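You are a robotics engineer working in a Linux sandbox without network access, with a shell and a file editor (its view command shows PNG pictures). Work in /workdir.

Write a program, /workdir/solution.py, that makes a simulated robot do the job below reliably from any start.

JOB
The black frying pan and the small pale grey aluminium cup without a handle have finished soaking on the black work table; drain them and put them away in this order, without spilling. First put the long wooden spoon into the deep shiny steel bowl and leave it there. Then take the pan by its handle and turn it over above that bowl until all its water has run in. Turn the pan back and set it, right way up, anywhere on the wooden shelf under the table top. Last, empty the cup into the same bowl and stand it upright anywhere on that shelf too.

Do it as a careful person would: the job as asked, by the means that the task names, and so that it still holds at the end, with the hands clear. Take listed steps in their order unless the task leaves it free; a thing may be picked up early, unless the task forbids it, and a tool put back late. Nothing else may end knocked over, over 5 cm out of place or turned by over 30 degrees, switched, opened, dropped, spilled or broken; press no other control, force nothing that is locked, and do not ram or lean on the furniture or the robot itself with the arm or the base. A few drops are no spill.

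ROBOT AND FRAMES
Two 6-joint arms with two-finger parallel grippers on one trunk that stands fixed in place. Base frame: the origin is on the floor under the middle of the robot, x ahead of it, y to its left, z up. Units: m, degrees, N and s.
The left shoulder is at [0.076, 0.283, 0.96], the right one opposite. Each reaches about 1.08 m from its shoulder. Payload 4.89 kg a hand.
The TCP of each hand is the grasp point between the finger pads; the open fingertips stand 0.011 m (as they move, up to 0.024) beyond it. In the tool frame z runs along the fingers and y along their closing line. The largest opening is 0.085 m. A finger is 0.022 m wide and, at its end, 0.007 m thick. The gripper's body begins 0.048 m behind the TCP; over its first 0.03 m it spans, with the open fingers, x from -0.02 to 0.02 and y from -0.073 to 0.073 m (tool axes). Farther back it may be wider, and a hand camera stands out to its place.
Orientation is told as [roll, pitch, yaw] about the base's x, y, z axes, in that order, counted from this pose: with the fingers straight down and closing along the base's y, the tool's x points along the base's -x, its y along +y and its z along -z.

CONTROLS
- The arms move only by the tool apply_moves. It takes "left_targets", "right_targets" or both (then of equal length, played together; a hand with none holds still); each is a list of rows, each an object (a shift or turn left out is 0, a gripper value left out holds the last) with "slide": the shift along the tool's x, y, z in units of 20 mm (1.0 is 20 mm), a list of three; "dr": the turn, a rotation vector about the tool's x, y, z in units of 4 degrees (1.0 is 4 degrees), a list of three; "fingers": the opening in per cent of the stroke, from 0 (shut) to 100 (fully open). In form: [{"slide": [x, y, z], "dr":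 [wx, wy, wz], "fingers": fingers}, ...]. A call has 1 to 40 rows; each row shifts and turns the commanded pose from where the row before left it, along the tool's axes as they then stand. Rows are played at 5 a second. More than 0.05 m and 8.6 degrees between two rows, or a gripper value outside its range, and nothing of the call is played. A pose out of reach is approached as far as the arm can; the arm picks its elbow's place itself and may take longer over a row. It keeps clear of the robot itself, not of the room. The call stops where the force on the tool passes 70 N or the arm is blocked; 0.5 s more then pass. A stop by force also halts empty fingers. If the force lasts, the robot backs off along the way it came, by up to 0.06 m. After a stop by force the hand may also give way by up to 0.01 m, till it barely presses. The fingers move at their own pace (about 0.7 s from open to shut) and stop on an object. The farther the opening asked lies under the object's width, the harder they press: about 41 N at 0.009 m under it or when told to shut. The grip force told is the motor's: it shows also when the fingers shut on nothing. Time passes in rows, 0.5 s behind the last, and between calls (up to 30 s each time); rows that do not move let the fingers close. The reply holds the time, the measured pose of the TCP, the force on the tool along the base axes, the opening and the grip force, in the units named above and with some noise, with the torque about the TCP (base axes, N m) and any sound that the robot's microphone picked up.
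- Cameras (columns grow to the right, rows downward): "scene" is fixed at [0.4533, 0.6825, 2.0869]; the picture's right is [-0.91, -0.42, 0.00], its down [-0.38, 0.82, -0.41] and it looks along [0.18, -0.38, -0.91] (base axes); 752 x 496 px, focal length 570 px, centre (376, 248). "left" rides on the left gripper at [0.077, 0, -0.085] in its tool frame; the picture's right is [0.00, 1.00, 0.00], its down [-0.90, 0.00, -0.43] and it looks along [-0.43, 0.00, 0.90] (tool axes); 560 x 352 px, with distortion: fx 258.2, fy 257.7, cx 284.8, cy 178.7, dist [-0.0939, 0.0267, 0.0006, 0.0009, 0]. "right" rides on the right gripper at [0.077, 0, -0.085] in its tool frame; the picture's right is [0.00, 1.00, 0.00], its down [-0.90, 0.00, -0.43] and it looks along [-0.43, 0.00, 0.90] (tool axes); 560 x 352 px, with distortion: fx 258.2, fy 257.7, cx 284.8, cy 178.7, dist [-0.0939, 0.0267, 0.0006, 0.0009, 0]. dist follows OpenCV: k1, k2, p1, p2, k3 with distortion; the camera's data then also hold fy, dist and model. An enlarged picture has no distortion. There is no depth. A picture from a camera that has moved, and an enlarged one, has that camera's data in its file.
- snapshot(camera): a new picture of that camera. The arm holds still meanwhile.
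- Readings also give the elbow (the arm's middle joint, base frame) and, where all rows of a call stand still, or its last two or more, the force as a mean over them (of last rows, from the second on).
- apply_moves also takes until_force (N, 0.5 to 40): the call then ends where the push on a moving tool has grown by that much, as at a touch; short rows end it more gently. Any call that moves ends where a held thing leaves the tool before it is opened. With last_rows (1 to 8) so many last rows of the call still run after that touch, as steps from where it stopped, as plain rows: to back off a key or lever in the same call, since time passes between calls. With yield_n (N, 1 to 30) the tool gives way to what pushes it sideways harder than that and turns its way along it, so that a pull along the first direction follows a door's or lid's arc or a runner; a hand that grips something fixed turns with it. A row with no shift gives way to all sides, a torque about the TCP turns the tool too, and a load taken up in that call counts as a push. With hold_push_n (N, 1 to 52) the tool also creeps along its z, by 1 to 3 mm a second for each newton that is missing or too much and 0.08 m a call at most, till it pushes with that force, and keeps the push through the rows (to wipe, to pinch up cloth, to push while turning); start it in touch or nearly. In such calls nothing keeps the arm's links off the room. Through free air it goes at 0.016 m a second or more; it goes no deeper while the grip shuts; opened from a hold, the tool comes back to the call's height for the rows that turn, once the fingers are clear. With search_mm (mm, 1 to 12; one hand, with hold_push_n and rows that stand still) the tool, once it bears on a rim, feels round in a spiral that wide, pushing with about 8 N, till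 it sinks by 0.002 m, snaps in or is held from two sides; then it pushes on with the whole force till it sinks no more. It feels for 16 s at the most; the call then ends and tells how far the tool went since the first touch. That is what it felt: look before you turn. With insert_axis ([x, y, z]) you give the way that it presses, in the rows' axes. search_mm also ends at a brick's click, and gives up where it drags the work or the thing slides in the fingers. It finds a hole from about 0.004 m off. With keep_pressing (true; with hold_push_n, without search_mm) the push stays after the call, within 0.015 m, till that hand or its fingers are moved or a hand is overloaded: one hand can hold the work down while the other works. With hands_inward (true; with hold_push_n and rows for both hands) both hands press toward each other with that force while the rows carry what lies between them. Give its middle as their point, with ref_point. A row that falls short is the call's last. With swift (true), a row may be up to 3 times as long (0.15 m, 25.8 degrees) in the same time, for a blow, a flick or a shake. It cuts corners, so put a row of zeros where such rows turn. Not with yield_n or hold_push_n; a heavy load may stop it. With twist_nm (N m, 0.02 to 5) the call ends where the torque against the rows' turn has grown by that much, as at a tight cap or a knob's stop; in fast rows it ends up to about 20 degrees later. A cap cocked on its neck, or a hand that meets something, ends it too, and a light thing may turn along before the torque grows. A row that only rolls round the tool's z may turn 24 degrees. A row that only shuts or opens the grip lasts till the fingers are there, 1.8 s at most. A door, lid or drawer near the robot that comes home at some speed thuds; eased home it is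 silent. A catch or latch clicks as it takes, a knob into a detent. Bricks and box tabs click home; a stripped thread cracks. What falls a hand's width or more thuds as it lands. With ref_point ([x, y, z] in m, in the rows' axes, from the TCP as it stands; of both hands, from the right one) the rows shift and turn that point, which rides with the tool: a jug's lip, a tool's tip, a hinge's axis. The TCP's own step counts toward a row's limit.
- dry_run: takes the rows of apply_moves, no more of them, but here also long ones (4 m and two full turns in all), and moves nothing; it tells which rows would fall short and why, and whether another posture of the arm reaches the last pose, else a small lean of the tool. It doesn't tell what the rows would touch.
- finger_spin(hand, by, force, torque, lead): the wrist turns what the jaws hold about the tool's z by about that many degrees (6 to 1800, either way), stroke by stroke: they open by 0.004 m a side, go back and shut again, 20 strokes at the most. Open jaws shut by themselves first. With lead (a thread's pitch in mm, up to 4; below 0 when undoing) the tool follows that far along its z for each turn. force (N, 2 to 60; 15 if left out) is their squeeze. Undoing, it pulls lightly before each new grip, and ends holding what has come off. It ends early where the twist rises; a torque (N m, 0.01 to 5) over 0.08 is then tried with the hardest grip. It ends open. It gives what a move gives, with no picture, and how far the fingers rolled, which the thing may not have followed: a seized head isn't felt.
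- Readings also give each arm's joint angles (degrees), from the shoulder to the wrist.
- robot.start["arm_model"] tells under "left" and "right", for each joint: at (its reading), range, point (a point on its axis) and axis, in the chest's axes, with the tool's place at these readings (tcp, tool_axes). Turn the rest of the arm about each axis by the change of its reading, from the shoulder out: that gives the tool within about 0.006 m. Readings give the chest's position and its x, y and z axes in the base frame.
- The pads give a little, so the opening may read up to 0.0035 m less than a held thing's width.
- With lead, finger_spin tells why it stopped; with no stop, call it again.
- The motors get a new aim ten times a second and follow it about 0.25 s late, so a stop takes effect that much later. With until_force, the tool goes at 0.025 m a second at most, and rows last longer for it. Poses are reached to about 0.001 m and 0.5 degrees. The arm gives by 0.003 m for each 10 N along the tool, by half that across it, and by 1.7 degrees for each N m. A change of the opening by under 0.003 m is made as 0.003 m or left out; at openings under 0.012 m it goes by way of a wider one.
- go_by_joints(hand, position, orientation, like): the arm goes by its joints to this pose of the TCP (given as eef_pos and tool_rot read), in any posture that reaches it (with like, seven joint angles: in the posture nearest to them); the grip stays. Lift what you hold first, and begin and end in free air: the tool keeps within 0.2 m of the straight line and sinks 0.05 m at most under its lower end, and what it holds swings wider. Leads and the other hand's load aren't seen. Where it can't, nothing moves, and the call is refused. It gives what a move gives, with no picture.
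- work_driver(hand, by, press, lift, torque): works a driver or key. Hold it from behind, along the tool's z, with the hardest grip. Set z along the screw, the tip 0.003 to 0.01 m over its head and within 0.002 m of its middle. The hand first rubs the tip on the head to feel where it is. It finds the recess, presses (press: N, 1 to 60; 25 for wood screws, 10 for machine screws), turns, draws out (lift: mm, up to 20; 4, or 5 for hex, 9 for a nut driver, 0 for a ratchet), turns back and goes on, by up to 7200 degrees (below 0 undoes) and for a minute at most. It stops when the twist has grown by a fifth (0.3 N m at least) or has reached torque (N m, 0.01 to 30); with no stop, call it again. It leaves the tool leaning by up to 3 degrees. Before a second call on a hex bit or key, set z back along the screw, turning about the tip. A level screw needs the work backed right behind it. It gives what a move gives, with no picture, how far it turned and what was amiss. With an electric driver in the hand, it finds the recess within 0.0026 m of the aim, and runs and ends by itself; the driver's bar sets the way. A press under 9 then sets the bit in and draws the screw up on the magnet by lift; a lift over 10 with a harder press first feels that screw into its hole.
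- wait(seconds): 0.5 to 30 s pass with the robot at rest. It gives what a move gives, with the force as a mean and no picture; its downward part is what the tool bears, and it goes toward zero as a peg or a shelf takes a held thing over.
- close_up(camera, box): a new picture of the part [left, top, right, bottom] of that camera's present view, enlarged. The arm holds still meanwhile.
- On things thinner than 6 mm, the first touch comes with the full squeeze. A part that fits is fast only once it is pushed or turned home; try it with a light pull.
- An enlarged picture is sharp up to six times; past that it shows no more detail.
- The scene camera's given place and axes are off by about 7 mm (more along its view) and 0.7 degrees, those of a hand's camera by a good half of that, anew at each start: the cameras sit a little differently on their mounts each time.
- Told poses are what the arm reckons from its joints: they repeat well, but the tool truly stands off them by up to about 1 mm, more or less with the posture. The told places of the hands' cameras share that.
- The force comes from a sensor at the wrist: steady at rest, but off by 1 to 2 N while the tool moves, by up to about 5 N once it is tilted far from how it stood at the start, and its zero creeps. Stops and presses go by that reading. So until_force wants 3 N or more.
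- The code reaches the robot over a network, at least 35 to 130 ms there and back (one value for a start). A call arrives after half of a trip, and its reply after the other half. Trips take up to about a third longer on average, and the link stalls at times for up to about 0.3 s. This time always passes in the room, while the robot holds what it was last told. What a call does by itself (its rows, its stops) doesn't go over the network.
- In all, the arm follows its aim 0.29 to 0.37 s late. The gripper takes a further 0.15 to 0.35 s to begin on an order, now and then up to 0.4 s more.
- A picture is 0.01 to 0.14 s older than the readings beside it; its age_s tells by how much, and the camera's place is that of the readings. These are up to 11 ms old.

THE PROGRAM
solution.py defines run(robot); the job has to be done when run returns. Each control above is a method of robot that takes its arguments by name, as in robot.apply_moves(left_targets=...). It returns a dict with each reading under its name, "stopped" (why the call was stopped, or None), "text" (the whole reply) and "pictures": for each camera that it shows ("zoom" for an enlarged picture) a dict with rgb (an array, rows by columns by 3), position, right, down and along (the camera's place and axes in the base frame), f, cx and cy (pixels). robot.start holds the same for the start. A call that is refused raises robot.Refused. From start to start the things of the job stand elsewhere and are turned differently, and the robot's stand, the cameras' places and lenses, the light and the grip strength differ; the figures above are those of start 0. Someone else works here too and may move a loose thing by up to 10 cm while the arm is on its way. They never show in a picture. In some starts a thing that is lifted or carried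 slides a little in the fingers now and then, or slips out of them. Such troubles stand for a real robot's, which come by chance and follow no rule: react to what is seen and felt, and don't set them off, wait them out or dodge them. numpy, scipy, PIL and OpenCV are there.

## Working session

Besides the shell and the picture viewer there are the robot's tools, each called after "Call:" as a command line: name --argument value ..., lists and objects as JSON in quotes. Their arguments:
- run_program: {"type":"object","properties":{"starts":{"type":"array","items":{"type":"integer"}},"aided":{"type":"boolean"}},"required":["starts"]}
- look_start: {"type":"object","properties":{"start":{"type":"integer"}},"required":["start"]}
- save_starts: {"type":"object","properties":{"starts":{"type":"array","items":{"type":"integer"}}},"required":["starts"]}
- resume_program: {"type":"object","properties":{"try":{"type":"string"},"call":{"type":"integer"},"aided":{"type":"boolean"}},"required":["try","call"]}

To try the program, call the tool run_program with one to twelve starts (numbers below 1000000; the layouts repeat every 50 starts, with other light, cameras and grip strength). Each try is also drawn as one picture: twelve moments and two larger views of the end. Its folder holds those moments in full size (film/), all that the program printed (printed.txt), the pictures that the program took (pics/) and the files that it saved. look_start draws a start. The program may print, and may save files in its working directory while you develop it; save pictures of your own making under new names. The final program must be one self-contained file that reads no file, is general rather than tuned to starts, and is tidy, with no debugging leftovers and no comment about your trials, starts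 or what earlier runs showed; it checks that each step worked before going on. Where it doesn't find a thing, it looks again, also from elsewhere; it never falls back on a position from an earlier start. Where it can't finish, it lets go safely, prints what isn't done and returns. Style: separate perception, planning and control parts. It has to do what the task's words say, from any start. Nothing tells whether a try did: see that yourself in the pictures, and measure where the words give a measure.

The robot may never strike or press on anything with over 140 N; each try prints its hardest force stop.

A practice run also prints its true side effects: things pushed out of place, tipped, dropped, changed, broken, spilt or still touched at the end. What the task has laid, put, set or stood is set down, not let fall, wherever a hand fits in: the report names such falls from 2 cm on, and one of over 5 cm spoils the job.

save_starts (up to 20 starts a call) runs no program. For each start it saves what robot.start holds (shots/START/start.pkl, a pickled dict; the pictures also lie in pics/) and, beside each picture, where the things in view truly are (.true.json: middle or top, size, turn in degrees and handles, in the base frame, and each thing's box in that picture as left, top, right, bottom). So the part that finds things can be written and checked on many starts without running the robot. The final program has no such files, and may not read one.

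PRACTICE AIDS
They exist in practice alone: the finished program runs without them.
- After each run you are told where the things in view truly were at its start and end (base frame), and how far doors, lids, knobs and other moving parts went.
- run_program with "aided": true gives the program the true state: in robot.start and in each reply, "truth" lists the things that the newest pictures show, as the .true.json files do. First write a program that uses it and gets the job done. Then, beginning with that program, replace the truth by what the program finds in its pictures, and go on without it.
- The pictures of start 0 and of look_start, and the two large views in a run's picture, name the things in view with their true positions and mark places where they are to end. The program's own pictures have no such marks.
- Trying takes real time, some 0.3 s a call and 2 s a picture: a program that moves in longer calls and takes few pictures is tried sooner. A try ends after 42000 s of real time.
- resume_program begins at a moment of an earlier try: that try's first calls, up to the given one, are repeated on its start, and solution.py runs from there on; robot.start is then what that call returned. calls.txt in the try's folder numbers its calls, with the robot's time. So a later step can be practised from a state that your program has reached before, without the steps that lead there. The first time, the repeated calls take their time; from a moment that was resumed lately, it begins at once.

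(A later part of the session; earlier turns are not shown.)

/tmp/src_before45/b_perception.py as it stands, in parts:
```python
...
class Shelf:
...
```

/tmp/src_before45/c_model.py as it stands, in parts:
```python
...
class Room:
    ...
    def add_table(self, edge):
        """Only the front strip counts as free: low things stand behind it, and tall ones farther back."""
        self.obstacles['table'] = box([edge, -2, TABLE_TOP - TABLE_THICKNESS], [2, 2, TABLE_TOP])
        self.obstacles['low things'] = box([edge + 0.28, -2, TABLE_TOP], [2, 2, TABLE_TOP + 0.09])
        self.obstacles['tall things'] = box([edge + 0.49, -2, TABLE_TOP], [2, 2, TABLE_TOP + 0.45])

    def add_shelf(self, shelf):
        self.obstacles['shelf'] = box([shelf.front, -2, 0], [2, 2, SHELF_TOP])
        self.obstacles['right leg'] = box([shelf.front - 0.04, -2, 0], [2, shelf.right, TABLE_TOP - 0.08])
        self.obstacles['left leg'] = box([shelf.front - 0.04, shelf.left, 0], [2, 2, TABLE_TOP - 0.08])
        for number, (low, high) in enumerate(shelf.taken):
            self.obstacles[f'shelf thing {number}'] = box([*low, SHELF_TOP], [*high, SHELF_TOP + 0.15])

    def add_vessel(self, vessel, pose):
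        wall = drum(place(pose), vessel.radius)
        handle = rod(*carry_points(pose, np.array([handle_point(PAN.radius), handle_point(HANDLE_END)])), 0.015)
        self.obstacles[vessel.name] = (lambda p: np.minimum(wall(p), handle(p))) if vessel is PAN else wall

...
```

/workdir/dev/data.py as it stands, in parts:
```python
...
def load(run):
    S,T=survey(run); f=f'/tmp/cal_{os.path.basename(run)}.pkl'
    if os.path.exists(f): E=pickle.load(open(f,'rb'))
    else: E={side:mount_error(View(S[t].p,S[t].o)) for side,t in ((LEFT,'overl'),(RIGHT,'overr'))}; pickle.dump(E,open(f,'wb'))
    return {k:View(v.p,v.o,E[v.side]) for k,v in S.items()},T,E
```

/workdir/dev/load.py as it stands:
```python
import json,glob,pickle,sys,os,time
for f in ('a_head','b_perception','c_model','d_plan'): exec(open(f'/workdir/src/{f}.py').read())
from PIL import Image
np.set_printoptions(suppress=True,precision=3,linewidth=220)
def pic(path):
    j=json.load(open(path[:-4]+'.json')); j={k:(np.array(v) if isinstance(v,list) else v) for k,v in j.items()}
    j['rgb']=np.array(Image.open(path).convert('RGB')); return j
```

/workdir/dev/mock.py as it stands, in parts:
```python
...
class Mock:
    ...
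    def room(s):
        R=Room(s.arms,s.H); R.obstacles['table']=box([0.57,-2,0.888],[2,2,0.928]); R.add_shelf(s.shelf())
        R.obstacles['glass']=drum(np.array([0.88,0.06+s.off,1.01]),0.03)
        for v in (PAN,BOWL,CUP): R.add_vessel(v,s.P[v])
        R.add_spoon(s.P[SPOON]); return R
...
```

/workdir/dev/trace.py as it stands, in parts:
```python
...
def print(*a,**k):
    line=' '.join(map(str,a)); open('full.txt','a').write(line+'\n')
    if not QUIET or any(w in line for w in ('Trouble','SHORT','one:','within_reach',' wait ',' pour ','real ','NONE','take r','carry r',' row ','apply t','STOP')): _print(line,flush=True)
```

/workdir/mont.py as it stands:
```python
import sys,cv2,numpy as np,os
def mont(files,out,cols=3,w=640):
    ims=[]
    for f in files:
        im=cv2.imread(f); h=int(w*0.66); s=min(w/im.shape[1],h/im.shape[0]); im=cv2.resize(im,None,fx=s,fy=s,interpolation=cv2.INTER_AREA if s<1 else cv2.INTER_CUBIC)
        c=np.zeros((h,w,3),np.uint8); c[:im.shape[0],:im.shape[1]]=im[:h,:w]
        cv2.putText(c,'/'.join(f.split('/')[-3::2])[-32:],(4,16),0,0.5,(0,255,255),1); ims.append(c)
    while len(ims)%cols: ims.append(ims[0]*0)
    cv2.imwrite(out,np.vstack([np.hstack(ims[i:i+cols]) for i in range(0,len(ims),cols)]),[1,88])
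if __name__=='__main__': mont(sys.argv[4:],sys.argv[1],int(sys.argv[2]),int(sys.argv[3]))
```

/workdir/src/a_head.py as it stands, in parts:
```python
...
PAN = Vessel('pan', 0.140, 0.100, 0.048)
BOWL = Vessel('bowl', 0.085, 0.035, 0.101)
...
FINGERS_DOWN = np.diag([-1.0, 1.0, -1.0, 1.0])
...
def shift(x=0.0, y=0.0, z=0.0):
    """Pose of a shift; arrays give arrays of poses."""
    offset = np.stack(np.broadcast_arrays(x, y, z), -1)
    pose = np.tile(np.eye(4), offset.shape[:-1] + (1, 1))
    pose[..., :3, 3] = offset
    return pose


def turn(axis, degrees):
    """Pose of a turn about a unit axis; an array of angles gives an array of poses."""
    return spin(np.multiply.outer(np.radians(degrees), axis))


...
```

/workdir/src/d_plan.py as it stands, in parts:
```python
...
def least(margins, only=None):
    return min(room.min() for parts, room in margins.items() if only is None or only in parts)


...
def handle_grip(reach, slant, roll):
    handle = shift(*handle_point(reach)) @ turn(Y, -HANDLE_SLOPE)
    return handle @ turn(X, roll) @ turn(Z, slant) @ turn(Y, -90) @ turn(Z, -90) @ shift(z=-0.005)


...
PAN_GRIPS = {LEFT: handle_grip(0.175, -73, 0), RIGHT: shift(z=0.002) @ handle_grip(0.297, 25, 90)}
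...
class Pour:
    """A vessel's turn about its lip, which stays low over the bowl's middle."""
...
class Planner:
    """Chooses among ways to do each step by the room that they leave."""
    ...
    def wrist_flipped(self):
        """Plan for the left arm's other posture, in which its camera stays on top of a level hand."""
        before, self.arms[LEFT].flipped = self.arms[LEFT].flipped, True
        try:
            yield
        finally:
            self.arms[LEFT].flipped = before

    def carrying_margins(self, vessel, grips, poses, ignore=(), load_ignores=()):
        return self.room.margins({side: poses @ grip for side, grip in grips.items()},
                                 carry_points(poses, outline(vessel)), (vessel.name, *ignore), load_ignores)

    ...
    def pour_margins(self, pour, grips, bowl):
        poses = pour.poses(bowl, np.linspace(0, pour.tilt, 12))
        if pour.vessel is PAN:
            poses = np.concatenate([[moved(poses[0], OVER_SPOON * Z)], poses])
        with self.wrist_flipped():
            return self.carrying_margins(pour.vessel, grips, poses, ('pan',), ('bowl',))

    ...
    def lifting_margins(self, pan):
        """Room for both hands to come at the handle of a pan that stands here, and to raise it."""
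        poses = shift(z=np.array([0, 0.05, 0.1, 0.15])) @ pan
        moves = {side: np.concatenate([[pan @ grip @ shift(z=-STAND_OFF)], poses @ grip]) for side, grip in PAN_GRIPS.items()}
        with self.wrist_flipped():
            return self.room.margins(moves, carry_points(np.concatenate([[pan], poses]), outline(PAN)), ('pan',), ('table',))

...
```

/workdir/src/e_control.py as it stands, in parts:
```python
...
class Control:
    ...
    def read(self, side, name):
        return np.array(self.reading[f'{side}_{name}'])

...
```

View /workdir/v/a.jpg

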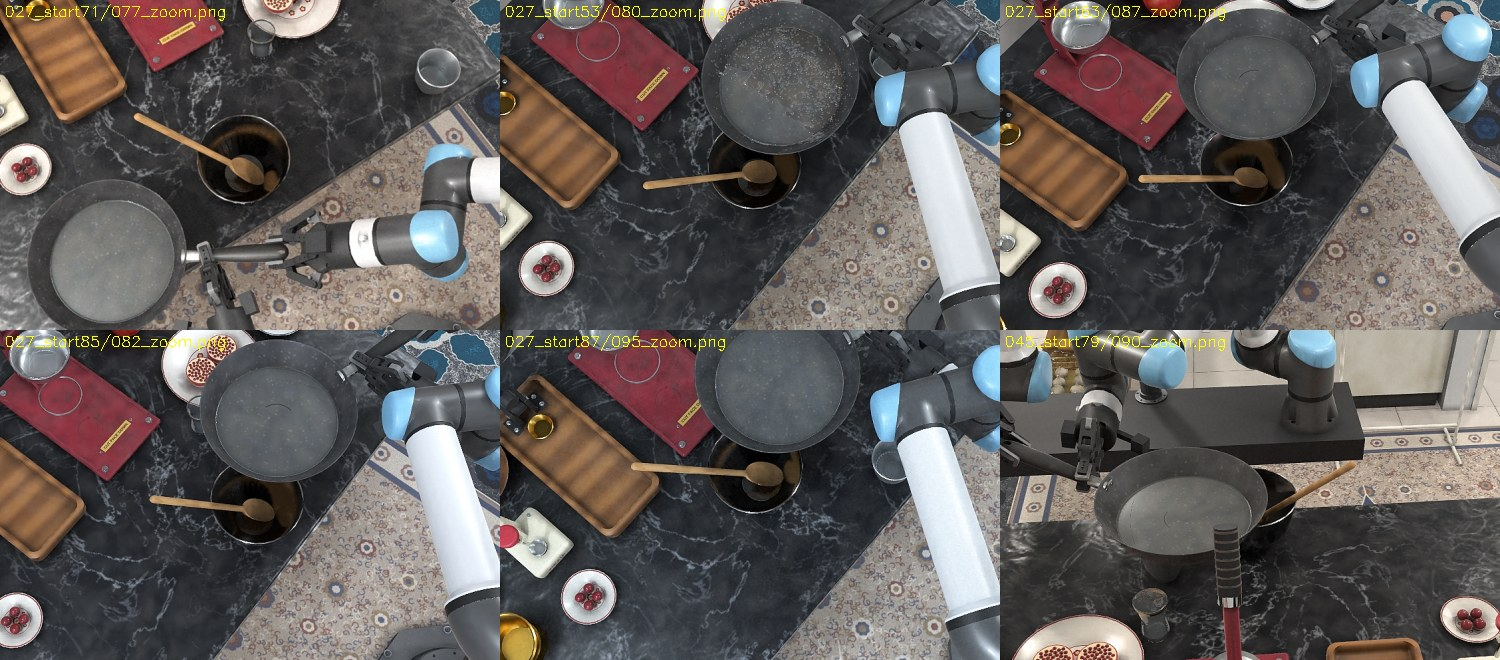

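```bash
cd /workdir && python3 - <<'EOF'
from PIL import Image
import os
os.makedirs('/tmp/c',exist_ok=True)
for s,ns in (('79',('075','089','098','103','105','112')),('71',('077','091','100','105','107','112')),('5',())):
    for n in ns: Image.open(f'runs/045_start{s}/pics/{n}_right.png').crop((180,130,390,352)).save(f'/tmp/c/{s}_{n}.png')
EOF
python3 mont.py v/a.jpg 6 260 /tmp/c/79_*.png /tmp/c/71_*.png; python3 mont.py v/b.jpg 2 752 runs/045_start79/film/09* runs/045_start79/film/1*; ls runs/045_start79/film
```

```text
00_0s.png
01_16s.png
02_35s.png
03_46s.png
04_60s.png
05_76s.png
06_99s.png
07_114s.png
08_132s.png
09_154s.png
10_195s.png
11_206s.png
```

View /workdir/v/a.jpg

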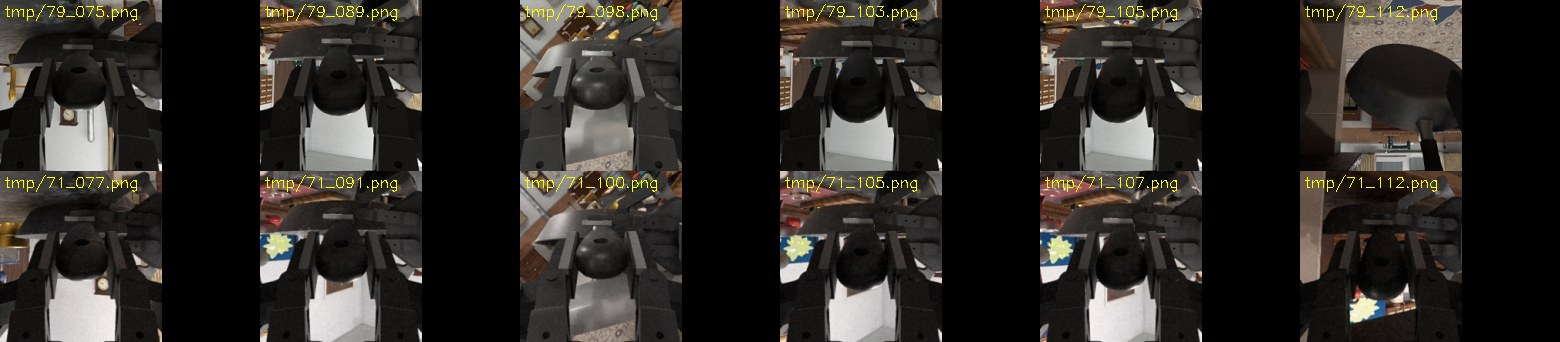

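```bash
cd /workdir && for s in 71 53 5; do echo == $s; grep -E 'take l|carry l|cup_grip_now|pour l|wait l' runs/045_start$s/full.txt | tail -12 | cut -c1-150; done; grep -E 'take l|carry l|fit_spoon' runs/045_start79/full.txt | sed -n 5,14p | cut -c1-150; R=runs/045_start71; python3 - <<'EOF'
from PIL import Image
R='/workdir/runs/045_start71/'
import glob
f=sorted(glob.glob(R+'film/*'))
a=Image.open(f[-1]); print(a.size,f[-1])
EOF
python3 mont.py v/a.jpg 2 752 $R/pics/148_zoom.png $R/pics/089_zoom.png $R/film/11* $R/pics/129_right.png
```

```text
== 71
   t=242 #110 take l F[-1.3, -3.7, -0.4] o73.6 g42 | in hand [[-3, 0, 0]] tilt0 foot0.928
   t=244 #112 carry l F[-0.8, -3.6, -2.1] o73.6 g41 | in hand [[-3, 0, 1]] tilt0 foot0.958
   t=244 #114 cup_grip_now 0.47 [ 0. -2.  1.] cpu0.1
   t=257 #116 carry l F[-0.7, -2.8, -2.0] o73.3 g42 | in hand [[-2, -1, -1]] tilt1 foot1.047
   t=257 #118 cup_grip_now 0.36 [-1.  3.  0.] cpu0.1
   t=259 #121 carry l F[-0.7, -3.0, -1.8] o73.3 g41 | in hand [[-5, -1, 1]] tilt1 foot1.049
   t=272 #126 wait l F[-1.7, -5.0, -1.2] o69.9 g35 | in hand [[-4, 0, 5]] tilt124 foot1.064
   t=278 #128 carry l F[-0.4, -4.1, -1.5] o69.9 g35 | in hand [[-4, -1, 7]] tilt3 foot1.052
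   t=278 #129 pour l F[-0.4, -4.1, -1.5] o69.9 g35 | in hand [[-4, -1, 7]] tilt3 foot1.052
   t=292 #132 carry l F[-1.9, -3.6, -1.1] o69.2 g40 | in hand [[-3, 0, 10]] tilt7 foot0.479
   t=292 #134 cup_grip_now 0.28 [10. -4. -4.] cpu0.1
   t=294 #135 carry l F[-1.3, -3.8, -1.0] o69.2 g41 | in hand [[-3, 0, 0]] tilt2 foot0.442
== 53
   t=275 #120 take l F[1.5, -0.9, 3.0] o75.9 g34 | in hand [[-4, 1, 0]] tilt0 foot0.928
   t=278 #122 carry l F[0.7, -0.1, 1.4] o75.9 g34 | in hand [[-4, 0, 0]] tilt0 foot0.958
   t=278 #124 cup_grip_now 0.51 [ 1. -4.  0.] cpu0.1
   t=288 #125 carry l F[1.0, -0.7, 1.9] o75.9 g34 | in hand [[-1, 0, -1]] tilt0 foot1.048
   t=288 #127 cup_grip_now 0.42 [ 0. -1. -0.] cpu0.1
   t=290 #130 carry l F[0.9, 0.0, 2.0] o75.9 g33 | in hand [[-1, 0, -1]] tilt0 foot1.047
   t=303 #135 wait l F[1.7, 0.5, 2.8] o75.9 g33 | in hand [[0, 0, -1]] tilt125 foot1.072
   t=310 #137 carry l F[1.1, -0.6, 1.5] o75.9 g33 | in hand [[-1, 0, -1]] tilt0 foot1.048
   t=310 #138 pour l F[1.1, -0.6, 1.5] o75.9 g33 | in hand [[-1, 0, -1]] tilt0 foot1.048
   t=322 #141 carry l F[1.0, -0.4, 1.5] o69.6 g30 | in hand [[0, 1, 6]] tilt4 foot0.476
   t=322 #143 cup_grip_now 0.30 [ 6.  4. -3.] cpu0.1
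   t=325 #144 carry l F[1.2, 0.1, 1.9] o69.6 g30 | in hand [[-6, 2, 1]] tilt1 foot0.445
== 5
   t=242 #101 take l F[2.8, -0.9, 0.6] o74.1 g20 | in hand [[-3, 0, 0]] tilt0 foot0.928
   t=245 #103 carry l F[3.0, -1.0, -1.6] o74.1 g20 | in hand [[-3, 0, 0]] tilt0 foot0.958
   t=245 #105 cup_grip_now 0.47 [ 0. -4.  1.] cpu0.1
   t=253 #106 carry l F[2.6, -0.8, -0.7] o74.1 g20 | in hand [[1, 0, -2]] tilt1 foot1.046
   t=253 #108 cup_grip_now 0.41 [-1.  1. -0.] cpu0.1
   t=255 #111 carry l F[3.3, -0.8, -0.9] o74.1 g20 | in hand [[0, 1, -1]] tilt1 foot1.047
   t=268 #116 wait l F[4.1, -1.6, -0.2] o74.1 g20 | in hand [[-1, 0, 1]] tilt125 foot1.068
   t=274 #118 carry l F[2.9, -1.3, -0.5] o74.1 g20 | in hand [[0, 1, -1]] tilt1 foot1.047
   t=274 #119 pour l F[2.9, -1.3, -0.5] o74.1 g20 | in hand [[0, 1, -1]] tilt1 foot1.047
   t=286 #122 carry l F[3.0, -1.1, -0.6] o73.5 g19 | in hand [[-4, -2, -3]] tilt1 foot0.472
   t=286 #124 cup_grip_now 0.31 [-4.  2.  1.] cpu0.1
   t=288 #125 carry l F[3.2, -1.0, 0.5] o73.5 g20 | in hand [[-4, -2, 1]] tilt2 foot0.444
   t=20 #12 fit_spoon fit0.70 [-1, 1, 2] h-0.3 p0.9 r0.0 cpu0.1
   t=23 #14 fit_spoon fit0.53 [-1, 0, 1] h-0.3 p0.6 r0.0 cpu0.0
   t=23 #14 fit_spoon fit0.71 [-1, 0, 1] h-0.3 p0.6 r0.0 cpu0.0
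   t=28 #16 take l F[-0.1, -0.4, 0.3] o10.6 g25
   t=31 #18 carry l F[0.2, -0.1, -1.1] o10.6 g25
   t=38 #22 carry l F[-0.6, 1.0, -0.4] o10.6 g25
   t=46 #28 fit_spoon fit0.49 [2, 3, 7] h0.5 p-3.8 r0.0 cpu0.1
   t=68 #39 take l F[-0.8, 0.4, 1.0] o24.3 g24 | in hand [[2, 0, 0], [2, -1, 0]] tilt0 foot0.928
   t=84 #42 carry l F[-1.2, 1.1, -0.8] o27.0 g25 | in hand [[17, -16, 0], [15, 15, 0]] tilt0 foot0.928
(640, 400) /workdir/runs/045_start71/film/11_301s.png
```

View /workdir/v/a.jpg

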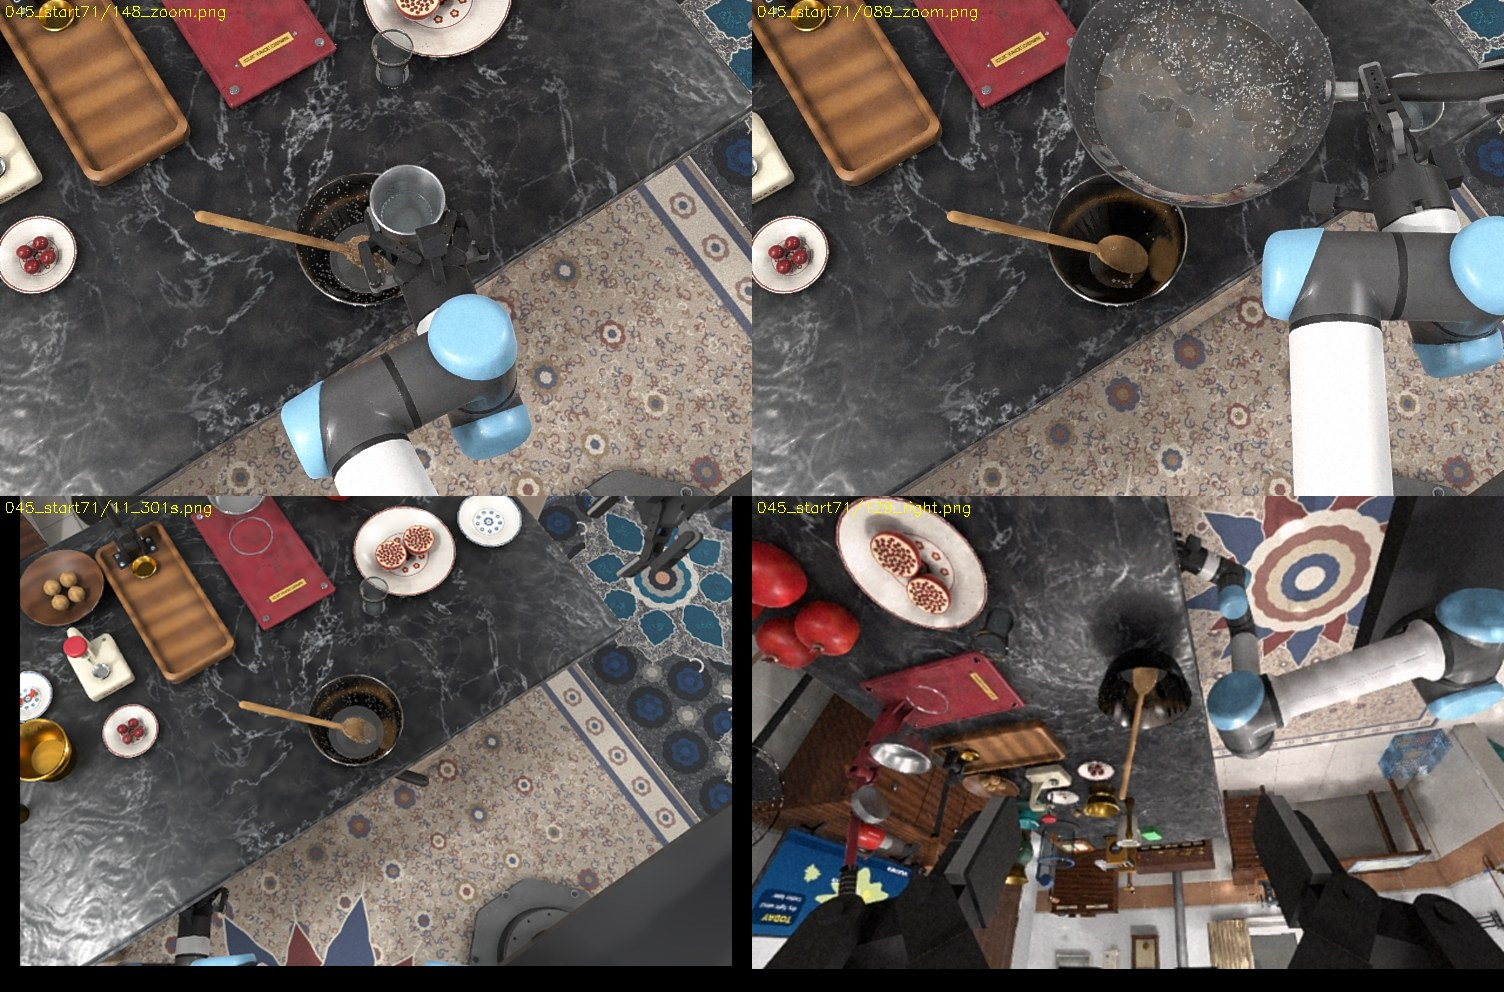

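```bash
cd /workdir && cat > dev/e11.py <<'EOF'
exec(open('/workdir/dev/load.py').read())
from multiprocessing import Pool
st=pickle.load(open('/workdir/shots/0/start.pkl','rb'))
H={LEFT:shift(0.45,0.33,1.28)@FINGERS_DOWN,RIGHT:shift(0.38,-0.04,1.28)@FINGERS_DOWN}
def key(m): k=min(m,key=lambda q:m[q].min()); return k[0][0]+k[1][:3]
def one(a):
    roll,slant=a
    P=Planner(st,H); P.edge=0.57; P.room.add_table(0.57); P.shelf=Shelf(0.72,0.11,1.08,[((0.84,0.65),(2,1.06))]); P.room.add_shelf(P.shelf)
    G={LEFT:handle_grip(0.175,-73,0),RIGHT:handle_grip(0.297,slant,roll)}; PAN_GRIPS.update(G); out=[]
    for b in [(0.65,0.11),(0.65,0.25),(0.81,0.18),(0.65,0.34)]:
        bowl=shift(*b,1.029); P.room.add_vessel(BOWL,bowl); R=[]
        for lip,f,l in product((53,60),(225,240,255),(270,290,310)):
            m=P.pour_margins(Pour(PAN,lip,f,l,132),G,bowl); R.append((least(m),lip,f,l,key(m)))
        r=max(R); R=[]
        for gap,ang in product((0.03,0.11,0.19,0.27),range(-145,-109,7)):
            m=P.lifting_margins(shift(0.66,b[1]+0.225+gap,0.976)@turn(Z,ang)); R.append((least(m),gap,ang,key(m)))
        q=max(R); out.append(f'P{r[0]*1000:3.0f} {r[1]}/{r[2]}/{r[3]} {r[4]} L{q[0]*1000:3.0f} {q[2]} {q[3]}')
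    R=[]
    with P.wrist_flipped():
        for y,ang in product(np.arange(0.26,0.6,0.05),range(195,246,10)):
            m=P.carrying_margins(PAN,G,np.array([shift(0.845,y,0.473)@turn(Z,ang),shift(0.745,y,0.523)@turn(Z,ang)]),(),('shelf',)); R.append((least(m),round(y,2),ang,key(m)))
    q=max(R)
    return f'roll{roll} sl{slant}: '+' | '.join(out)+f' | S{q[0]*1000:.0f} {q[1:]}'
with Pool(2) as p:
    for t in p.imap(one,[(90,25)]+[(r,s) for r in (0,180,25,-25,205,155) for s in (-40,-20,0,20,40)]): print(t,flush=True)
EOF
OMP_NUM_THREADS=1 OPENBLAS_NUM_THREADS=1 python3 dev/e11.py
```

```text
roll90 sl25: P 21 60/225/290 lits L 18 -138 ljoi | P 18 60/225/310 rits L 15 -124 ltab | P 24 60/225/290 lits L 18 -131 ljoi | P 18 60/255/310 lits L  8 -117 rbow | S17 (np.float64(0.41), 215, 'ltab')
roll0 sl-40: P  7 53/255/290 rits L 15 -124 ltab | P  1 60/255/290 rits L 15 -124 ltab | P 14 60/240/270 lits L 15 -124 ltab | P -2 53/255/310 lits L 12 -117 ltab | S-1 (np.float64(0.26), 225, 'rsta')
roll0 sl-20: P  8 53/240/290 lits L 18 -138 ljoi | P 12 53/225/310 lits L 15 -124 ltab | P 24 60/225/290 lits L 18 -131 ljoi | P 13 60/255/310 rjoi L 12 -117 ltab | S8 (np.float64(0.26), 215, 'rjoi')
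roll0 sl0: P 17 60/225/290 rjoi L 18 -138 ljoi | P 20 60/225/310 lits L 15 -124 ltab | P 24 60/225/290 lits L 18 -131 ljoi | P 18 60/255/310 lits L 12 -117 ltab | S11 (np.float64(0.26), 215, 'lrig')
roll0 sl20: P 17 60/240/290 lits L 18 -138 ljoi | P 20 60/225/310 lits L 15 -124 ltab | P 13 60/225/290 rjoi L 18 -131 ljoi | P 18 60/225/310 lits L -1 -138 lits | S11 (np.float64(0.26), 215, 'lrig')
roll0 sl40: P 21 60/225/290 lits L 13 -138 rits | P  5 60/240/290 lits L -0 -145 lits | P  5 60/225/270 rjoi L 17 -131 rtab | P -7 60/240/290 lits L  1 -145 lits | S5 (np.float64(0.26), 215, 'rits')
roll180 sl-40: P 21 60/225/290 lits L 13 -138 rits | P  5 60/240/290 lits L  8 -145 lits | P  5 60/225/270 rjoi L 17 -131 rtab | P -7 60/240/290 lits L 10 -145 lits | S1 (np.float64(0.31), 205, 'lbow')
roll180 sl-20: P 17 60/240/290 lits L 18 -138 ljoi | P 14 60/255/310 lits L 15 -124 ltab | P  5 53/240/290 rjoi L 18 -131 ljoi | P  5 60/255/310 rjoi L  1 -145 lits | S11 (np.float64(0.26), 215, 'lrig')
roll180 sl0: P  9 60/255/290 rjoi L 18 -138 ljoi | P-69 53/255/270 rjoi L 15 -124 ltab | P-90 53/225/270 rjoi L 18 -131 ljoi | P-65 53/255/270 rjoi L 12 -117 ltab | S11 (np.float64(0.26), 215, 'lrig')
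roll180 sl20: P-102 60/255/290 rjoi L 18 -138 ljoi | P-101 53/240/270 rjoi L 15 -124 ltab | P-102 60/255/290 rjoi L 18 -131 ljoi | P-100 53/240/270 rjoi L 12 -117 ltab | S8 (np.float64(0.26), 215, 'rjoi')
roll180 sl40: P-58 60/255/290 rjoi L 15 -124 ltab | P-24 53/255/310 rjoi L 15 -124 ltab | P -7 60/240/290 rjoi L 15 -124 ltab | P-18 60/255/310 rjoi L 12 -117 ltab | S-1 (np.float64(0.26), 225, 'rsta')
roll25 sl-40: P  2 60/255/270 lits L 15 -124 ltab | P  3 60/255/290 rjoi L 15 -124 ltab | P 14 53/225/290 lits L 15 -124 ltab | P  3 53/255/270 lits L 12 -117 ltab | S-26 (np.float64(0.26), 235, 'lrig')
roll25 sl-20: P  8 53/240/290 lits L 18 -138 ljoi | P 12 53/225/310 lits L 15 -124 ltab | P 23 60/225/290 rjoi L 18 -131 ljoi | P  7 60/255/310 rjoi L 12 -117 ltab | S-2 (np.float64(0.26), 225, 'rjoi')
roll25 sl0: P 17 60/225/290 rjoi L 18 -138 ljoi | P 20 60/225/310 lits L 15 -124 ltab | P 24 60/225/290 lits L 18 -131 ljoi | P 18 60/255/310 lits L 12 -117 ltab | S11 (np.float64(0.26), 215, 'lrig')
roll25 sl20: P 20 60/225/290 rjoi L 18 -138 ljoi | P 20 60/225/310 lits L 15 -124 ltab | P 24 60/225/290 lits L 18 -131 ljoi | P 18 60/255/310 lits L 12 -117 ltab | S13 (np.float64(0.41), 215, 'rjoi')
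roll25 sl40: P 21 60/225/290 lits L 18 -138 ljoi | P 20 60/225/310 lits L 15 -124 ltab | P 15 60/225/290 rjoi L 18 -131 ljoi | P 18 60/225/310 lits L 12 -117 ltab | S17 (np.float64(0.41), 215, 'ltab')
roll-25 sl-40: P  8 53/240/290 lits L 15 -124 ltab | P  5 60/255/290 lits L 15 -124 ltab | P 14 53/225/290 lits L 18 -131 ljoi | P  2 60/255/310 rits L 12 -117 ltab | S12 (np.float64(0.31), 225, 'lshe')
roll-25 sl-20: P 12 60/255/290 rits L 18 -138 ljoi | P 12 53/225/310 lits L 15 -124 ltab | P 17 60/240/290 rits L 18 -131 ljoi | P 14 60/255/310 rits L 12 -117 ltab | S12 (np.float64(0.31), 225, 'lshe')
roll-25 sl0: P 17 60/225/290 rjoi L 18 -138 ljoi | P 20 60/225/310 lits L 15 -124 ltab | P 24 60/225/290 lits L 18 -131 ljoi | P 18 60/255/310 lits L 12 -117 ltab | S11 (np.float64(0.26), 215, 'lrig')
roll-25 sl20: P 13 60/240/290 rjoi L 18 -138 ljoi | P 12 60/225/310 rits L 15 -124 rtab | P  8 60/225/290 rjoi L 18 -131 ljoi | P 13 60/225/310 rits L -1 -138 lits | S-1 (np.float64(0.26), 215, 'rjoi')
roll-25 sl40: P 21 60/225/290 lits L  9 -138 rits | P  5 60/240/290 lits L -0 -145 lits | P 14 60/240/270 lits L  1 -145 lits | P -7 60/240/290 lits L  1 -145 lits | S-21 (np.float64(0.26), 205, 'rjoi')
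roll205 sl-40: P 21 60/225/290 lits L 18 -138 ljoi | P 18 60/240/310 lits L  8 -145 lits | P 15 60/225/290 rjoi L 18 -131 ljoi | P-20 60/255/310 rjoi L  5 -117 rbow | S11 (np.float64(0.46), 215, 'ljoi')
roll205 sl-20: P 20 60/225/290 rjoi L 18 -138 ljoi | P 18 60/240/310 lits L 15 -124 ltab | P 20 60/240/290 rjoi L 18 -131 ljoi | P 18 60/255/310 lits L 12 -117 ltab | S13 (np.float64(0.41), 215, 'rjoi')
roll205 sl0: P  9 60/255/290 rjoi L 18 -138 ljoi | P -1 53/255/310 rjoi L 15 -124 ltab | P-20 60/255/310 ljoi L 18 -131 ljoi | P-115 53/255/270 rjoi L 12 -117 ltab | S11 (np.float64(0.26), 215, 'lrig')
roll205 sl20: P-146 53/255/270 rjoi L 18 -138 ljoi | P-141 53/255/270 rjoi L 15 -124 ltab | P-151 53/240/270 rjoi L 18 -131 ljoi | P-139 53/240/270 rjoi L 12 -117 ltab | S-2 (np.float64(0.26), 225, 'rjoi')
roll205 sl40: P-148 60/225/270 rjoi L 15 -124 ltab | P-146 60/255/290 rjoi L 15 -124 ltab | P-132 60/240/290 rjoi L 15 -124 ltab | P-147 53/240/270 rjoi L 12 -117 ltab | S-26 (np.float64(0.26), 235, 'lrig')
roll155 sl-40: P 21 60/225/290 lits L  9 -138 rits | P  5 60/240/290 lits L -0 -145 lits | P  2 60/240/270 rjoi L  1 -145 lits | P -7 60/240/290 lits L  1 -145 lits | S-21 (np.float64(0.26), 205, 'rjoi')
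roll155 sl-20: P 13 60/240/290 rjoi L 18 -138 ljoi | P  7 53/255/310 lits L 15 -124 rtab | P-10 53/240/290 rjoi L 18 -131 ljoi | P-10 60/255/310 rjoi L -1 -138 lits | S-1 (np.float64(0.26), 215, 'rjoi')
roll155 sl0: P  4 60/255/290 rjoi L 18 -138 ljoi | P-29 53/255/270 lrig L 15 -124 ltab | P-40 53/225/270 rjoi L 18 -131 ljoi | P-38 60/225/270 rjoi L 12 -117 ltab | S11 (np.float64(0.26), 215, 'lrig')
roll155 sl20: P-31 60/255/290 rjoi L 18 -138 ljoi | P-27 60/225/310 rjoi L 15 -124 ltab | P-34 60/225/310 rjoi L 18 -131 ljoi | P-34 60/255/310 rjoi L 12 -117 ltab | S12 (np.float64(0.31), 225, 'lshe')
roll155 sl40: P-17 60/255/290 rjoi L 15 -124 ltab | P  3 53/255/310 rits L 15 -124 ltab | P  7 60/240/290 rits L 15 -124 ltab | P  2 60/255/310 rits L 12 -117 ltab | S12 (np.float64(0.31), 225, 'lshe')
```

```bash
cd /workdir && cat src/b_perception.py
```

```text
# ================================================================================================
# Perception: the known shape of a thing is laid over the pictures and moved till it fits best
# ================================================================================================
def blurred(image, sigma):
    return cv2.GaussianBlur(image, (0, 0), sigma)


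def edge_map(rgb):
    """Strength of edges and thin lines relative to their surroundings, with their direction as a doubled angle."""
    gy, gx = np.gradient(blurred(np.log(rgb.mean(2) + 15), 0.7))
    (gxy, gxx), gyy = np.gradient(2 * gx), np.gradient(2 * gy, axis=0)
    energy = gx ** 2 + gy ** 2 + gxx ** 2 + gyy ** 2 + 2 * gxy ** 2
    directed = np.dstack([gx ** 2 - gy ** 2 + gxx ** 2 - gyy ** 2, 2 * (gx * gy + gxy * (gxx + gyy))])
    return directed / (energy + blurred(energy, 5) + 1e-4)[..., None]


def tints(rgb):
    """Warmth (red over blue) and hue (0 is red, 1 yellow) of colours, whatever their brightness."""
    red, green, blue = np.moveaxis(np.log(blurred(rgb, 0.6) + 8), 2, 0)
    return red - blue, (green - blue) / np.maximum(red - blue, 0.05)


def wood_map(rgb):
    """How much the colour is that of wood, from 0 to 1."""
    warmth, hue = tints(rgb)
    return np.clip((warmth - 0.15) / 0.35, 0, 1) * np.clip((0.3 - np.abs(hue - 0.57)) / 0.12, 0, 1)


def look_up(image, pixels):
    return cv2.remap(image, pixels, None, cv2.INTER_LINEAR)


def level_grid(xs, ys, z):
    return np.dstack(np.broadcast_arrays(xs[:, None], ys, z))


def told_camera(picture):
    camera = shift(*picture['position'])
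    camera[:3, :3] = np.transpose([picture[name] for name in ('right', 'down', 'along')])
    return camera


class View:
    """A picture in which points of the room can be looked up. The error is the camera's pose in its told frame."""

    def __init__(self, picture, error=np.eye(4)):
        self.picture, self.maps = picture, {}
        self.rgb = picture['rgb'].astype(np.float32)
        camera = told_camera(picture) @ error
        self.axes, self.eye = camera[:3, :3].T, place(camera)
        self.free = np.pad(np.ones(np.subtract(self.rgb.shape[:2], 4), np.float32), 2)

    def pixels(self, points):
        local = ((points - self.eye) @ self.axes.T).astype(np.float32)
        depth = np.maximum(local[..., 2], 0.4 * np.linalg.norm(local, axis=-1))
        x, y = local[..., 0] / depth, local[..., 1] / depth
        k1, k2, p1, p2, k3 = self.picture.get('dist', [0] * 5)
        r2 = x * x + y * y
        gain = 1 + r2 * (k1 + r2 * (k2 + r2 * k3))
        u = self.picture['f'] * (x * gain + 2 * p1 * x * y + p2 * (r2 + 2 * x * x))
        v = self.picture.get('fy', self.picture['f']) * (y * gain + 2 * p2 * x * y + p1 * (r2 + 2 * y * y))
        pixels = np.stack([u + self.picture['cx'], v + self.picture['cy']], -1)
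        return np.where(local[..., 2:] > 0, pixels, -1).astype(np.float32)

    def hide(self, points):
        """Leave out the part of the picture that a body with these corners covers."""
        pixels = self.pixels(points)
        if np.all(pixels != -1):
            cv2.fillConvexPoly(self.free, cv2.convexHull(pixels.astype(np.int32)), 0)

    def map(self, kind, blur):
        blur = round(2 * np.clip(blur, 0.5, 10)) / 2
        if (kind, blur) not in self.maps:
            self.maps[kind, blur] = blurred(kind(self.rgb), blur)
        return self.maps[kind, blur]

    def scale(self, points):
        """Pixels to the metre at these points."""
        return self.picture['f'] / np.linalg.norm(np.reshape(points, (-1, 3))[::7].mean(0) - self.eye)


class HandView(View):
    """A hand camera's picture, less what the hand's own fingers cover."""

    def __init__(self, picture, error, opening):
        super().__init__(picture, error)
        self.tool = told_camera(picture) @ inverse(CAMERA)
        gap, tip = opening / 2, 0.024 - 0.013 * (opening / STROKE) ** 2
        finger = list(product((-0.013, 0.013), (gap - 0.003, gap + 0.011), (tip - 0.045, tip + 0.003)))
        linkage = [*product((-0.016, 0.016), (gap, gap + 0.025), (tip - 0.04,)),
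                   *product((-0.02, 0.02), (0.01, 0.075), (-0.06,))]
        for part, side in product((finger, linkage), (1, -1)):
            self.hide(carry_points(self.tool, np.array(part) * (1, side, 1)))


class Edges:
    """A shape of short pieces of edge, from lines given as (points, radii). A radius marks one side of a round rod."""

    def __init__(self, *lines):
        self.ends = np.vstack([points[1:] for points, _ in lines])
        self.middles = np.vstack([(points[1:] + points[:-1]) / 2 for points, _ in lines])
        self.radii = np.concatenate([np.broadcast_to(radii, len(points) - 1) for points, radii in lines])[:, None]

    def evidence(self, view, poses, slack):
        """For each pose and piece: how well the picture agrees, and whether it shows that place."""
        points = carry_points(poses, self.middles)
        along = carry_points(poses, self.ends) - points
        if self.radii.any():
            points += self.radii * unit(np.cross(along, points - view.eye))
        pixels = view.pixels(points)
        du, dv = np.moveaxis(view.pixels(points + 0.2 * along) - pixels, -1, 0)
        edges = look_up(view.map(edge_map, slack * view.scale(points)), pixels)
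        agreement = (edges[..., 0] * (dv * dv - du * du) - edges[..., 1] * 2 * du * dv) / (du * du + dv * dv + 1e-9)
        return agreement, look_up(view.free, pixels)


class Wood:
    """A long wooden shape, from its half widths along its x: wood lies just inside its outline, and none outside."""

    def __init__(self, half_widths, length):
        self.points = np.array([(x, side * y) for x, y in half_widths for side in (1, -1)] + [(0, 0), (length, 0)] * 2)
        self.outward = np.array([(0, side) for _ in half_widths for side in (1, -1)] + [(-1, 0), (1, 0)] * 2)

    def evidence(self, view, poses, slack):
        origins, along = place(poses)[:, None], poses[:, None, :3, 0]
        across, scale = unit(np.cross(along, origins - view.eye)), view.scale(place(poses @ shift(SPOON_LENGTH / 2)))
        inner, outer = (view.pixels(origins + along * part[:, :1] + across * part[:, 1:]) for part in (
            self.points - 0.003 * self.outward, self.points + max(0.003, 2.5 / scale) * self.outward))
        wood = view.map(wood_map, max(slack, 0.0015) * scale)
        return look_up(wood, inner) - look_up(wood, outer), look_up(view.free, inner)


def circle(radius, count):
    return ring(radius, 0.0, count)[np.arange(count + 1) % count], 0.0


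def segment(start, end, count):
    return np.linspace(start, end, count + 1), 0.0


def handle_lines():
    """Both sides of the pan's handle, and the step from its bright neck to its black grip."""
    reaches = np.r_[np.linspace(0.144, 0.165, 5), np.linspace(0.175, 0.305, 14)]
    axis = np.array([handle_point(reach) for reach in reaches])
    radii = np.interp(reaches[1:], (0.165, 0.175, 0.26), (0.0095, 0.012, 0.015))
    return (axis, radii), (axis, -radii), segment(axis[4] + (0, -0.008, 0.006), axis[4] + (0, 0.008, 0.006), 4)


RIM_LINES = {PAN: circle(PAN.radius, 72), BOWL: circle(BOWL.radius - 0.0015, 64), CUP: circle(CUP.radius - 0.0005, 48)}
RIMS = {vessel: Edges(line) for vessel, line in RIM_LINES.items()}
HANDLE, WHOLE_PAN = Edges(*handle_lines()), Edges(RIM_LINES[PAN], *handle_lines())
SPOON = Wood([(x, 0.024 * np.sqrt(1 - (x / 0.0425 - 1) ** 2)) for x in np.linspace(0.007, 0.078, 8)]
             + [(x, SPOON_RADIUS) for x in np.linspace(0.1, SPOON_LENGTH - 0.007, 12)], SPOON_LENGTH)
LEAST_FIT = {PAN: 0.17, BOWL: 0.23, CUP: 0.3, HANDLE: 0.12, SPOON: 0.3}
# A thing counts as moved when it lies this far from where it was, and it must fit this much better to be taken so.
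MOVED, DOUBT = 0.015, 0.06


def match(views, shape, poses, slack=0.0):
    """Mean evidence for the shape at each pose; what is hardly in view scores low."""
    scores = []
    for chunk in np.array_split(poses, len(poses) // 4000 + 1):
        agreement, seen = np.swapaxes([shape.evidence(view, chunk, slack) for view in views], 0, 1)
        scores.append((agreement * seen).sum((0, 2)) / (seen.sum((0, 2)) + 0.3 * seen.shape[2]))
    return np.concatenate(scores)


def climb(score, values, spans, slack):
    """Refine values on ever finer grids. score takes rows of values and the slack (m) that the grid leaves."""
    grid = np.array(list(product((0, -1, 1), repeat=len(values)))) * spans
    for scale in 0.65 ** np.arange(8):
        for _ in range(3):
            options = values + grid * scale
            choice = score(options, slack * scale).argmax()
            values = options[choice]
            if choice == 0:
                break
    return values, score(values[None], 0.0)[0]


def peaks(options, scores, apart, count):
    """The best few options that lie apart from each other."""
    scores = scores.copy()
    for _ in range(count):
        if np.isfinite(scores.max()):
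            option = options[scores.argmax()]
            scores[np.linalg.norm(options[:, :2] - option[:2], axis=1) < apart] = -np.inf
            yield option


def mount_error(view):
    """The error of a hand's camera, told by the pale sides of the open fingers."""
    lines = []
    for side in (1, -1):
        corners = [(0.011, side * (STROKE / 2 + y), z)
                   for y, z in ((0.0014, 0.008), (0.0065, 0.008), (0.0065, -0.0265), (0.0014, -0.0265))]
        lines += [segment(corners[k - 1], corners[k], 3 if k % 2 else 7) for k in range(4)]
    fingers = Edges(*lines)

    def score(errors, slack):
        return fingers.evidence(view, view.tool @ shift(*-errors.T), slack)[0].mean(1)
    errors = np.array(list(product(*(np.arange(-most, most + 1) * 0.001 for most in (10, 10, 14)))))
    error, fit = climb(score, errors[score(errors, 0.0005).argmax()], 0.0006, 0.0004)
    return inverse(CAMERA) @ shift(*error * (fit > 0.3)) @ CAMERA


def aim_error(view, places):
    """The error of the scene camera, told by the vessels whose places the hands' cameras have measured."""
    camera = told_camera(view.picture)

    def errors(values):
        return spin(np.radians(values[:, :3])) @ shift(z=values[:, 3])

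    def score(values, slack):
        changes = camera @ inverse(errors(values)) @ inverse(camera)
        fits = [match([view], shape, changes @ places[vessel], slack) for vessel, shape in {**RIMS, PAN: WHOLE_PAN}.items()]
        return np.mean(fits, axis=0) - values ** 2 @ (0.003, 0.003, 0.005, 20)
    angles = np.arange(-2.1, 2.11, 0.15)
    options = np.array(list(product(angles, angles, (-0.8, 0, 0.8), (0,))))
    values, fit = climb(score, options[score(options, 0.0025).argmax()], (0.1, 0.1, 0.3, 0.008), 0.002)
    aim_error.fit = fit, values
    return errors(values[None])[0]


def find_table_edge(view):
    """Where the black table begins, seen from before and above it."""
    xs = view.eye[0] + np.arange(-0.05, 0.3, 0.001)
    pixels = view.pixels(level_grid(xs, view.eye[1] + np.linspace(-0.3, 0.3, 120), TABLE_TOP - TABLE_THICKNESS))
    profile = np.median(np.log(look_up(view.rgb, pixels).mean(2) + 15), axis=1)
    fall = np.convolve(profile, np.r_[[-1] * 8, [1] * 8] / 8, 'valid') + np.array(
        [np.median(profile[:k + 8]) - np.median(profile[k + 8:]) for k in range(len(xs) - 15)])
    return xs[fall.argmax() + 8] if fall.max() > 0.5 else None


@dataclass(frozen=True)
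class Shelf:
    front: float
    right: float
    left: float
    taken: list      # the near right and far left corners of each thing that stands on it


def find_shelf(view):
    """The bare wood under the table, seen from before and above it."""
    xs, ys = view.eye[0] + np.arange(0.15, 0.7, 0.005), view.eye[1] + np.arange(-0.8, 0.8, 0.005)
    pixels = view.pixels(level_grid(xs, ys, SHELF_TOP))
    rgb = blurred(look_up(view.rgb, pixels), 1)
    (warmth, hue), wooden = tints(rgb), wood_map(rgb) > 0.5
    if wooden.mean() < 0.08:
        return None
    bare = (warmth > np.median(warmth[wooden]) - 0.18) & (np.abs(hue - np.median(hue[wooden])) < 0.13)
    bare = cv2.medianBlur(bare.astype(np.uint8), 5) > 0
    first = np.argmax(bare.sum(1) > 0.6 * bare.sum(1).max())
    _, parts, stats, _ = cv2.connectedComponentsWithStats(bare[first + 2:first + 12].astype(np.uint8))
    columns = np.flatnonzero((parts == 1 + stats[1:, cv2.CC_STAT_AREA].argmax()).mean(0) > 0.7)[2:-2]
    if len(columns) < 80:
        return None
    blocked = (~bare & (look_up(view.free, pixels) > 0.5))[first + 4:, columns]
    _, _, stats, _ = cv2.connectedComponentsWithStats(blocked.astype(np.uint8))
    taken = [((xs[first + 4 + top], ys[columns[left]]), (2.0, ys[columns[left + width - 1]]))
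             for left, top, width, _, area in stats[1:] if area > 30 and width > 3]
    lower_edge = (view.eye[2] - SHELF_TOP + SHELF_THICKNESS) / (view.eye[2] - SHELF_TOP)
    return Shelf(view.eye[0] + (xs[first] - view.eye[0]) * lower_edge, ys[columns[0]], ys[columns[-1]], taken)


def looks_white(views, vessel, pose):
    inside = carry_points(pose, np.vstack([ring(vessel.radius * part, 0.0, 12) for part in (0.3, 0.6, 0.85)]))[None]
    for view in views:
        pixels = view.pixels(inside)
        tones = look_up(view.rgb, pixels).mean(2)[look_up(view.free, pixels) > 0.9]
        if len(tones) > 12 and np.median(tones) > 0.8 * np.percentile(view.rgb.mean(2), 90):
            return True
    return False


def find_vessel(views, vessel, guess, reach=0.13):
    """Pose of an upright vessel at the height of the guess and at most reach (x, y) from it, or None."""
    def poses(values):
        return shift(values[:, 0], values[:, 1], place(guess)[2]) @ turn(Z, values[:, 2:].sum(1))

    def scorer(shape):
        return lambda values, slack: match(views, shape, poses(values), slack)

    def refined(spot):
        values, fit = climb(scorer(RIMS[vessel]), spot, 0.003, 0.002)
        if vessel is PAN and fit > 0.7 * LEAST_FIT[PAN]:
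            turns = np.array([[*values, angle] for angle in range(360)])
            angle = turns[scorer(HANDLE)(turns, 0.002).argmax()]
            values, fit = climb(scorer(WHOLE_PAN), angle, (0.002, 0.002, 0.7), 0.0015)
            fit *= scorer(HANDLE)(values[None], 0.0)[0] > LEAST_FIT[HANDLE]
        pose = poses(values[None])[0]
        fit *= not (vessel is BOWL and looks_white(views, vessel, pose))
        return fit - DOUBT * (difference(guess, pose)[0] > MOVED), pose
    spots = place(guess)[:2] + list(product(*(np.arange(-part, part + 1e-6, 0.005) for part in np.ones(2) * reach)))
    fit, pose = max(map(refined, peaks(spots, scorer(RIMS[vessel])(spots, 0.0025), 0.02, 5)), key=lambda entry: entry[0])
    find_vessel.fit = fit
    return pose if fit > LEAST_FIT[vessel] else None


def spoon_poses(values):
    """Poses for rows of (x, y, z of its middle, heading, rise of its shaft)."""
    return shift(*values[:, :3].T) @ turn(Z, values[:, 3]) @ turn(Y, -values[:, 4]) @ shift(-SPOON_LENGTH / 2)


def fit_spoon(views, guesses):
    """The pose near one of these that fits the spoon best, or None. Height and rise change only for good reason."""
    def refined(guess):
        def score(values, slack):
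            return match(views, SPOON, spoon_poses(values), slack) - np.abs(values - guess) @ (0, 0, 3, 0, 0.006)
        return climb(score, guess, (0.004, 0.004, 0.004, 2, 2), 0.003)
    if not len(guesses):
        return None
    guesses = np.c_[place(guesses @ shift(SPOON_LENGTH / 2)), heading(guesses), np.degrees(np.arcsin(guesses[:, 2, 0]))]
    scores = match(views, SPOON, spoon_poses(guesses), 0.003)
    values, fit = max(map(refined, peaks(guesses, scores, 0.015, 3)), key=lambda entry: entry[1])
    fit_spoon.fit = fit
    return spoon_poses(values[None])[0] if fit > LEAST_FIT[SPOON] else None


def find_lying_spoon(views, middle, reach):
    """The spoon across the pan's rim or on the table, with its middle at most reach (x, y) from this place."""
    xs, ys = (centre + np.arange(-part, part + 1e-6, 0.005) for centre, part in zip(middle, np.ones(2) * reach))
    spots = []
    for z in (TABLE_TOP + PAN.height + 0.009, TABLE_TOP + 0.008):
        points = level_grid(xs, ys, z)
        thin = np.max([look_up(view.map(wood_map, 0.5) - view.map(wood_map, 0.012 * view.scale(points)), view.pixels(points))
                       for view in views], axis=0)
        spots += list(points[thin > 0.2])
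    values = np.array([(*spot, angle, 0) for spot in spots for angle in range(0, 360, 4)])
    return fit_spoon(views, spoon_poses(values)) if spots else None


def find_spoon_in_bowl(views, bowl):
    angles, rises = np.array(list(product(np.arange(0.0, 360, 3), (37, 42, 47)))).T
    spoon = fit_spoon(views, shift(*place(bowl)) @ turn(Z, angles) @ shift(-0.033, 0, 0.012 - BOWL.height) @ turn(Y, -rises))
    tip = None if spoon is None else place(spoon) - place(bowl)
    return spoon if spoon is not None and np.hypot(*tip[:2]) < 0.07 and tip[2] < -0.04 else None


def cup_grip_now(view, tool, grip):
    """The grip as it is after the cup may have slid or swung between the pads."""
    def poses(values):
        return tool @ shift(values[:, 0], 0, values[:, 1]) @ turn(Y, values[:, 2]) @ inverse(grip)

    def score(values, slack):
        return match([view], RIMS[CUP], poses(values), slack) - np.abs(values) @ (3, 3, 0.003)
    options = np.array(list(product(np.arange(-9, 10) * 0.004, np.arange(-5, 6) * 0.004, np.arange(-12, 13) * 3.0)))
    values, fit = climb(score, options[score(options, 0.002).argmax()], (0.002, 0.002, 1.5), 0.0015)
    cup_grip_now.fit = fit, values
    return inverse(poses(values[None])[0]) @ tool if fit > 0.25 else grip
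```

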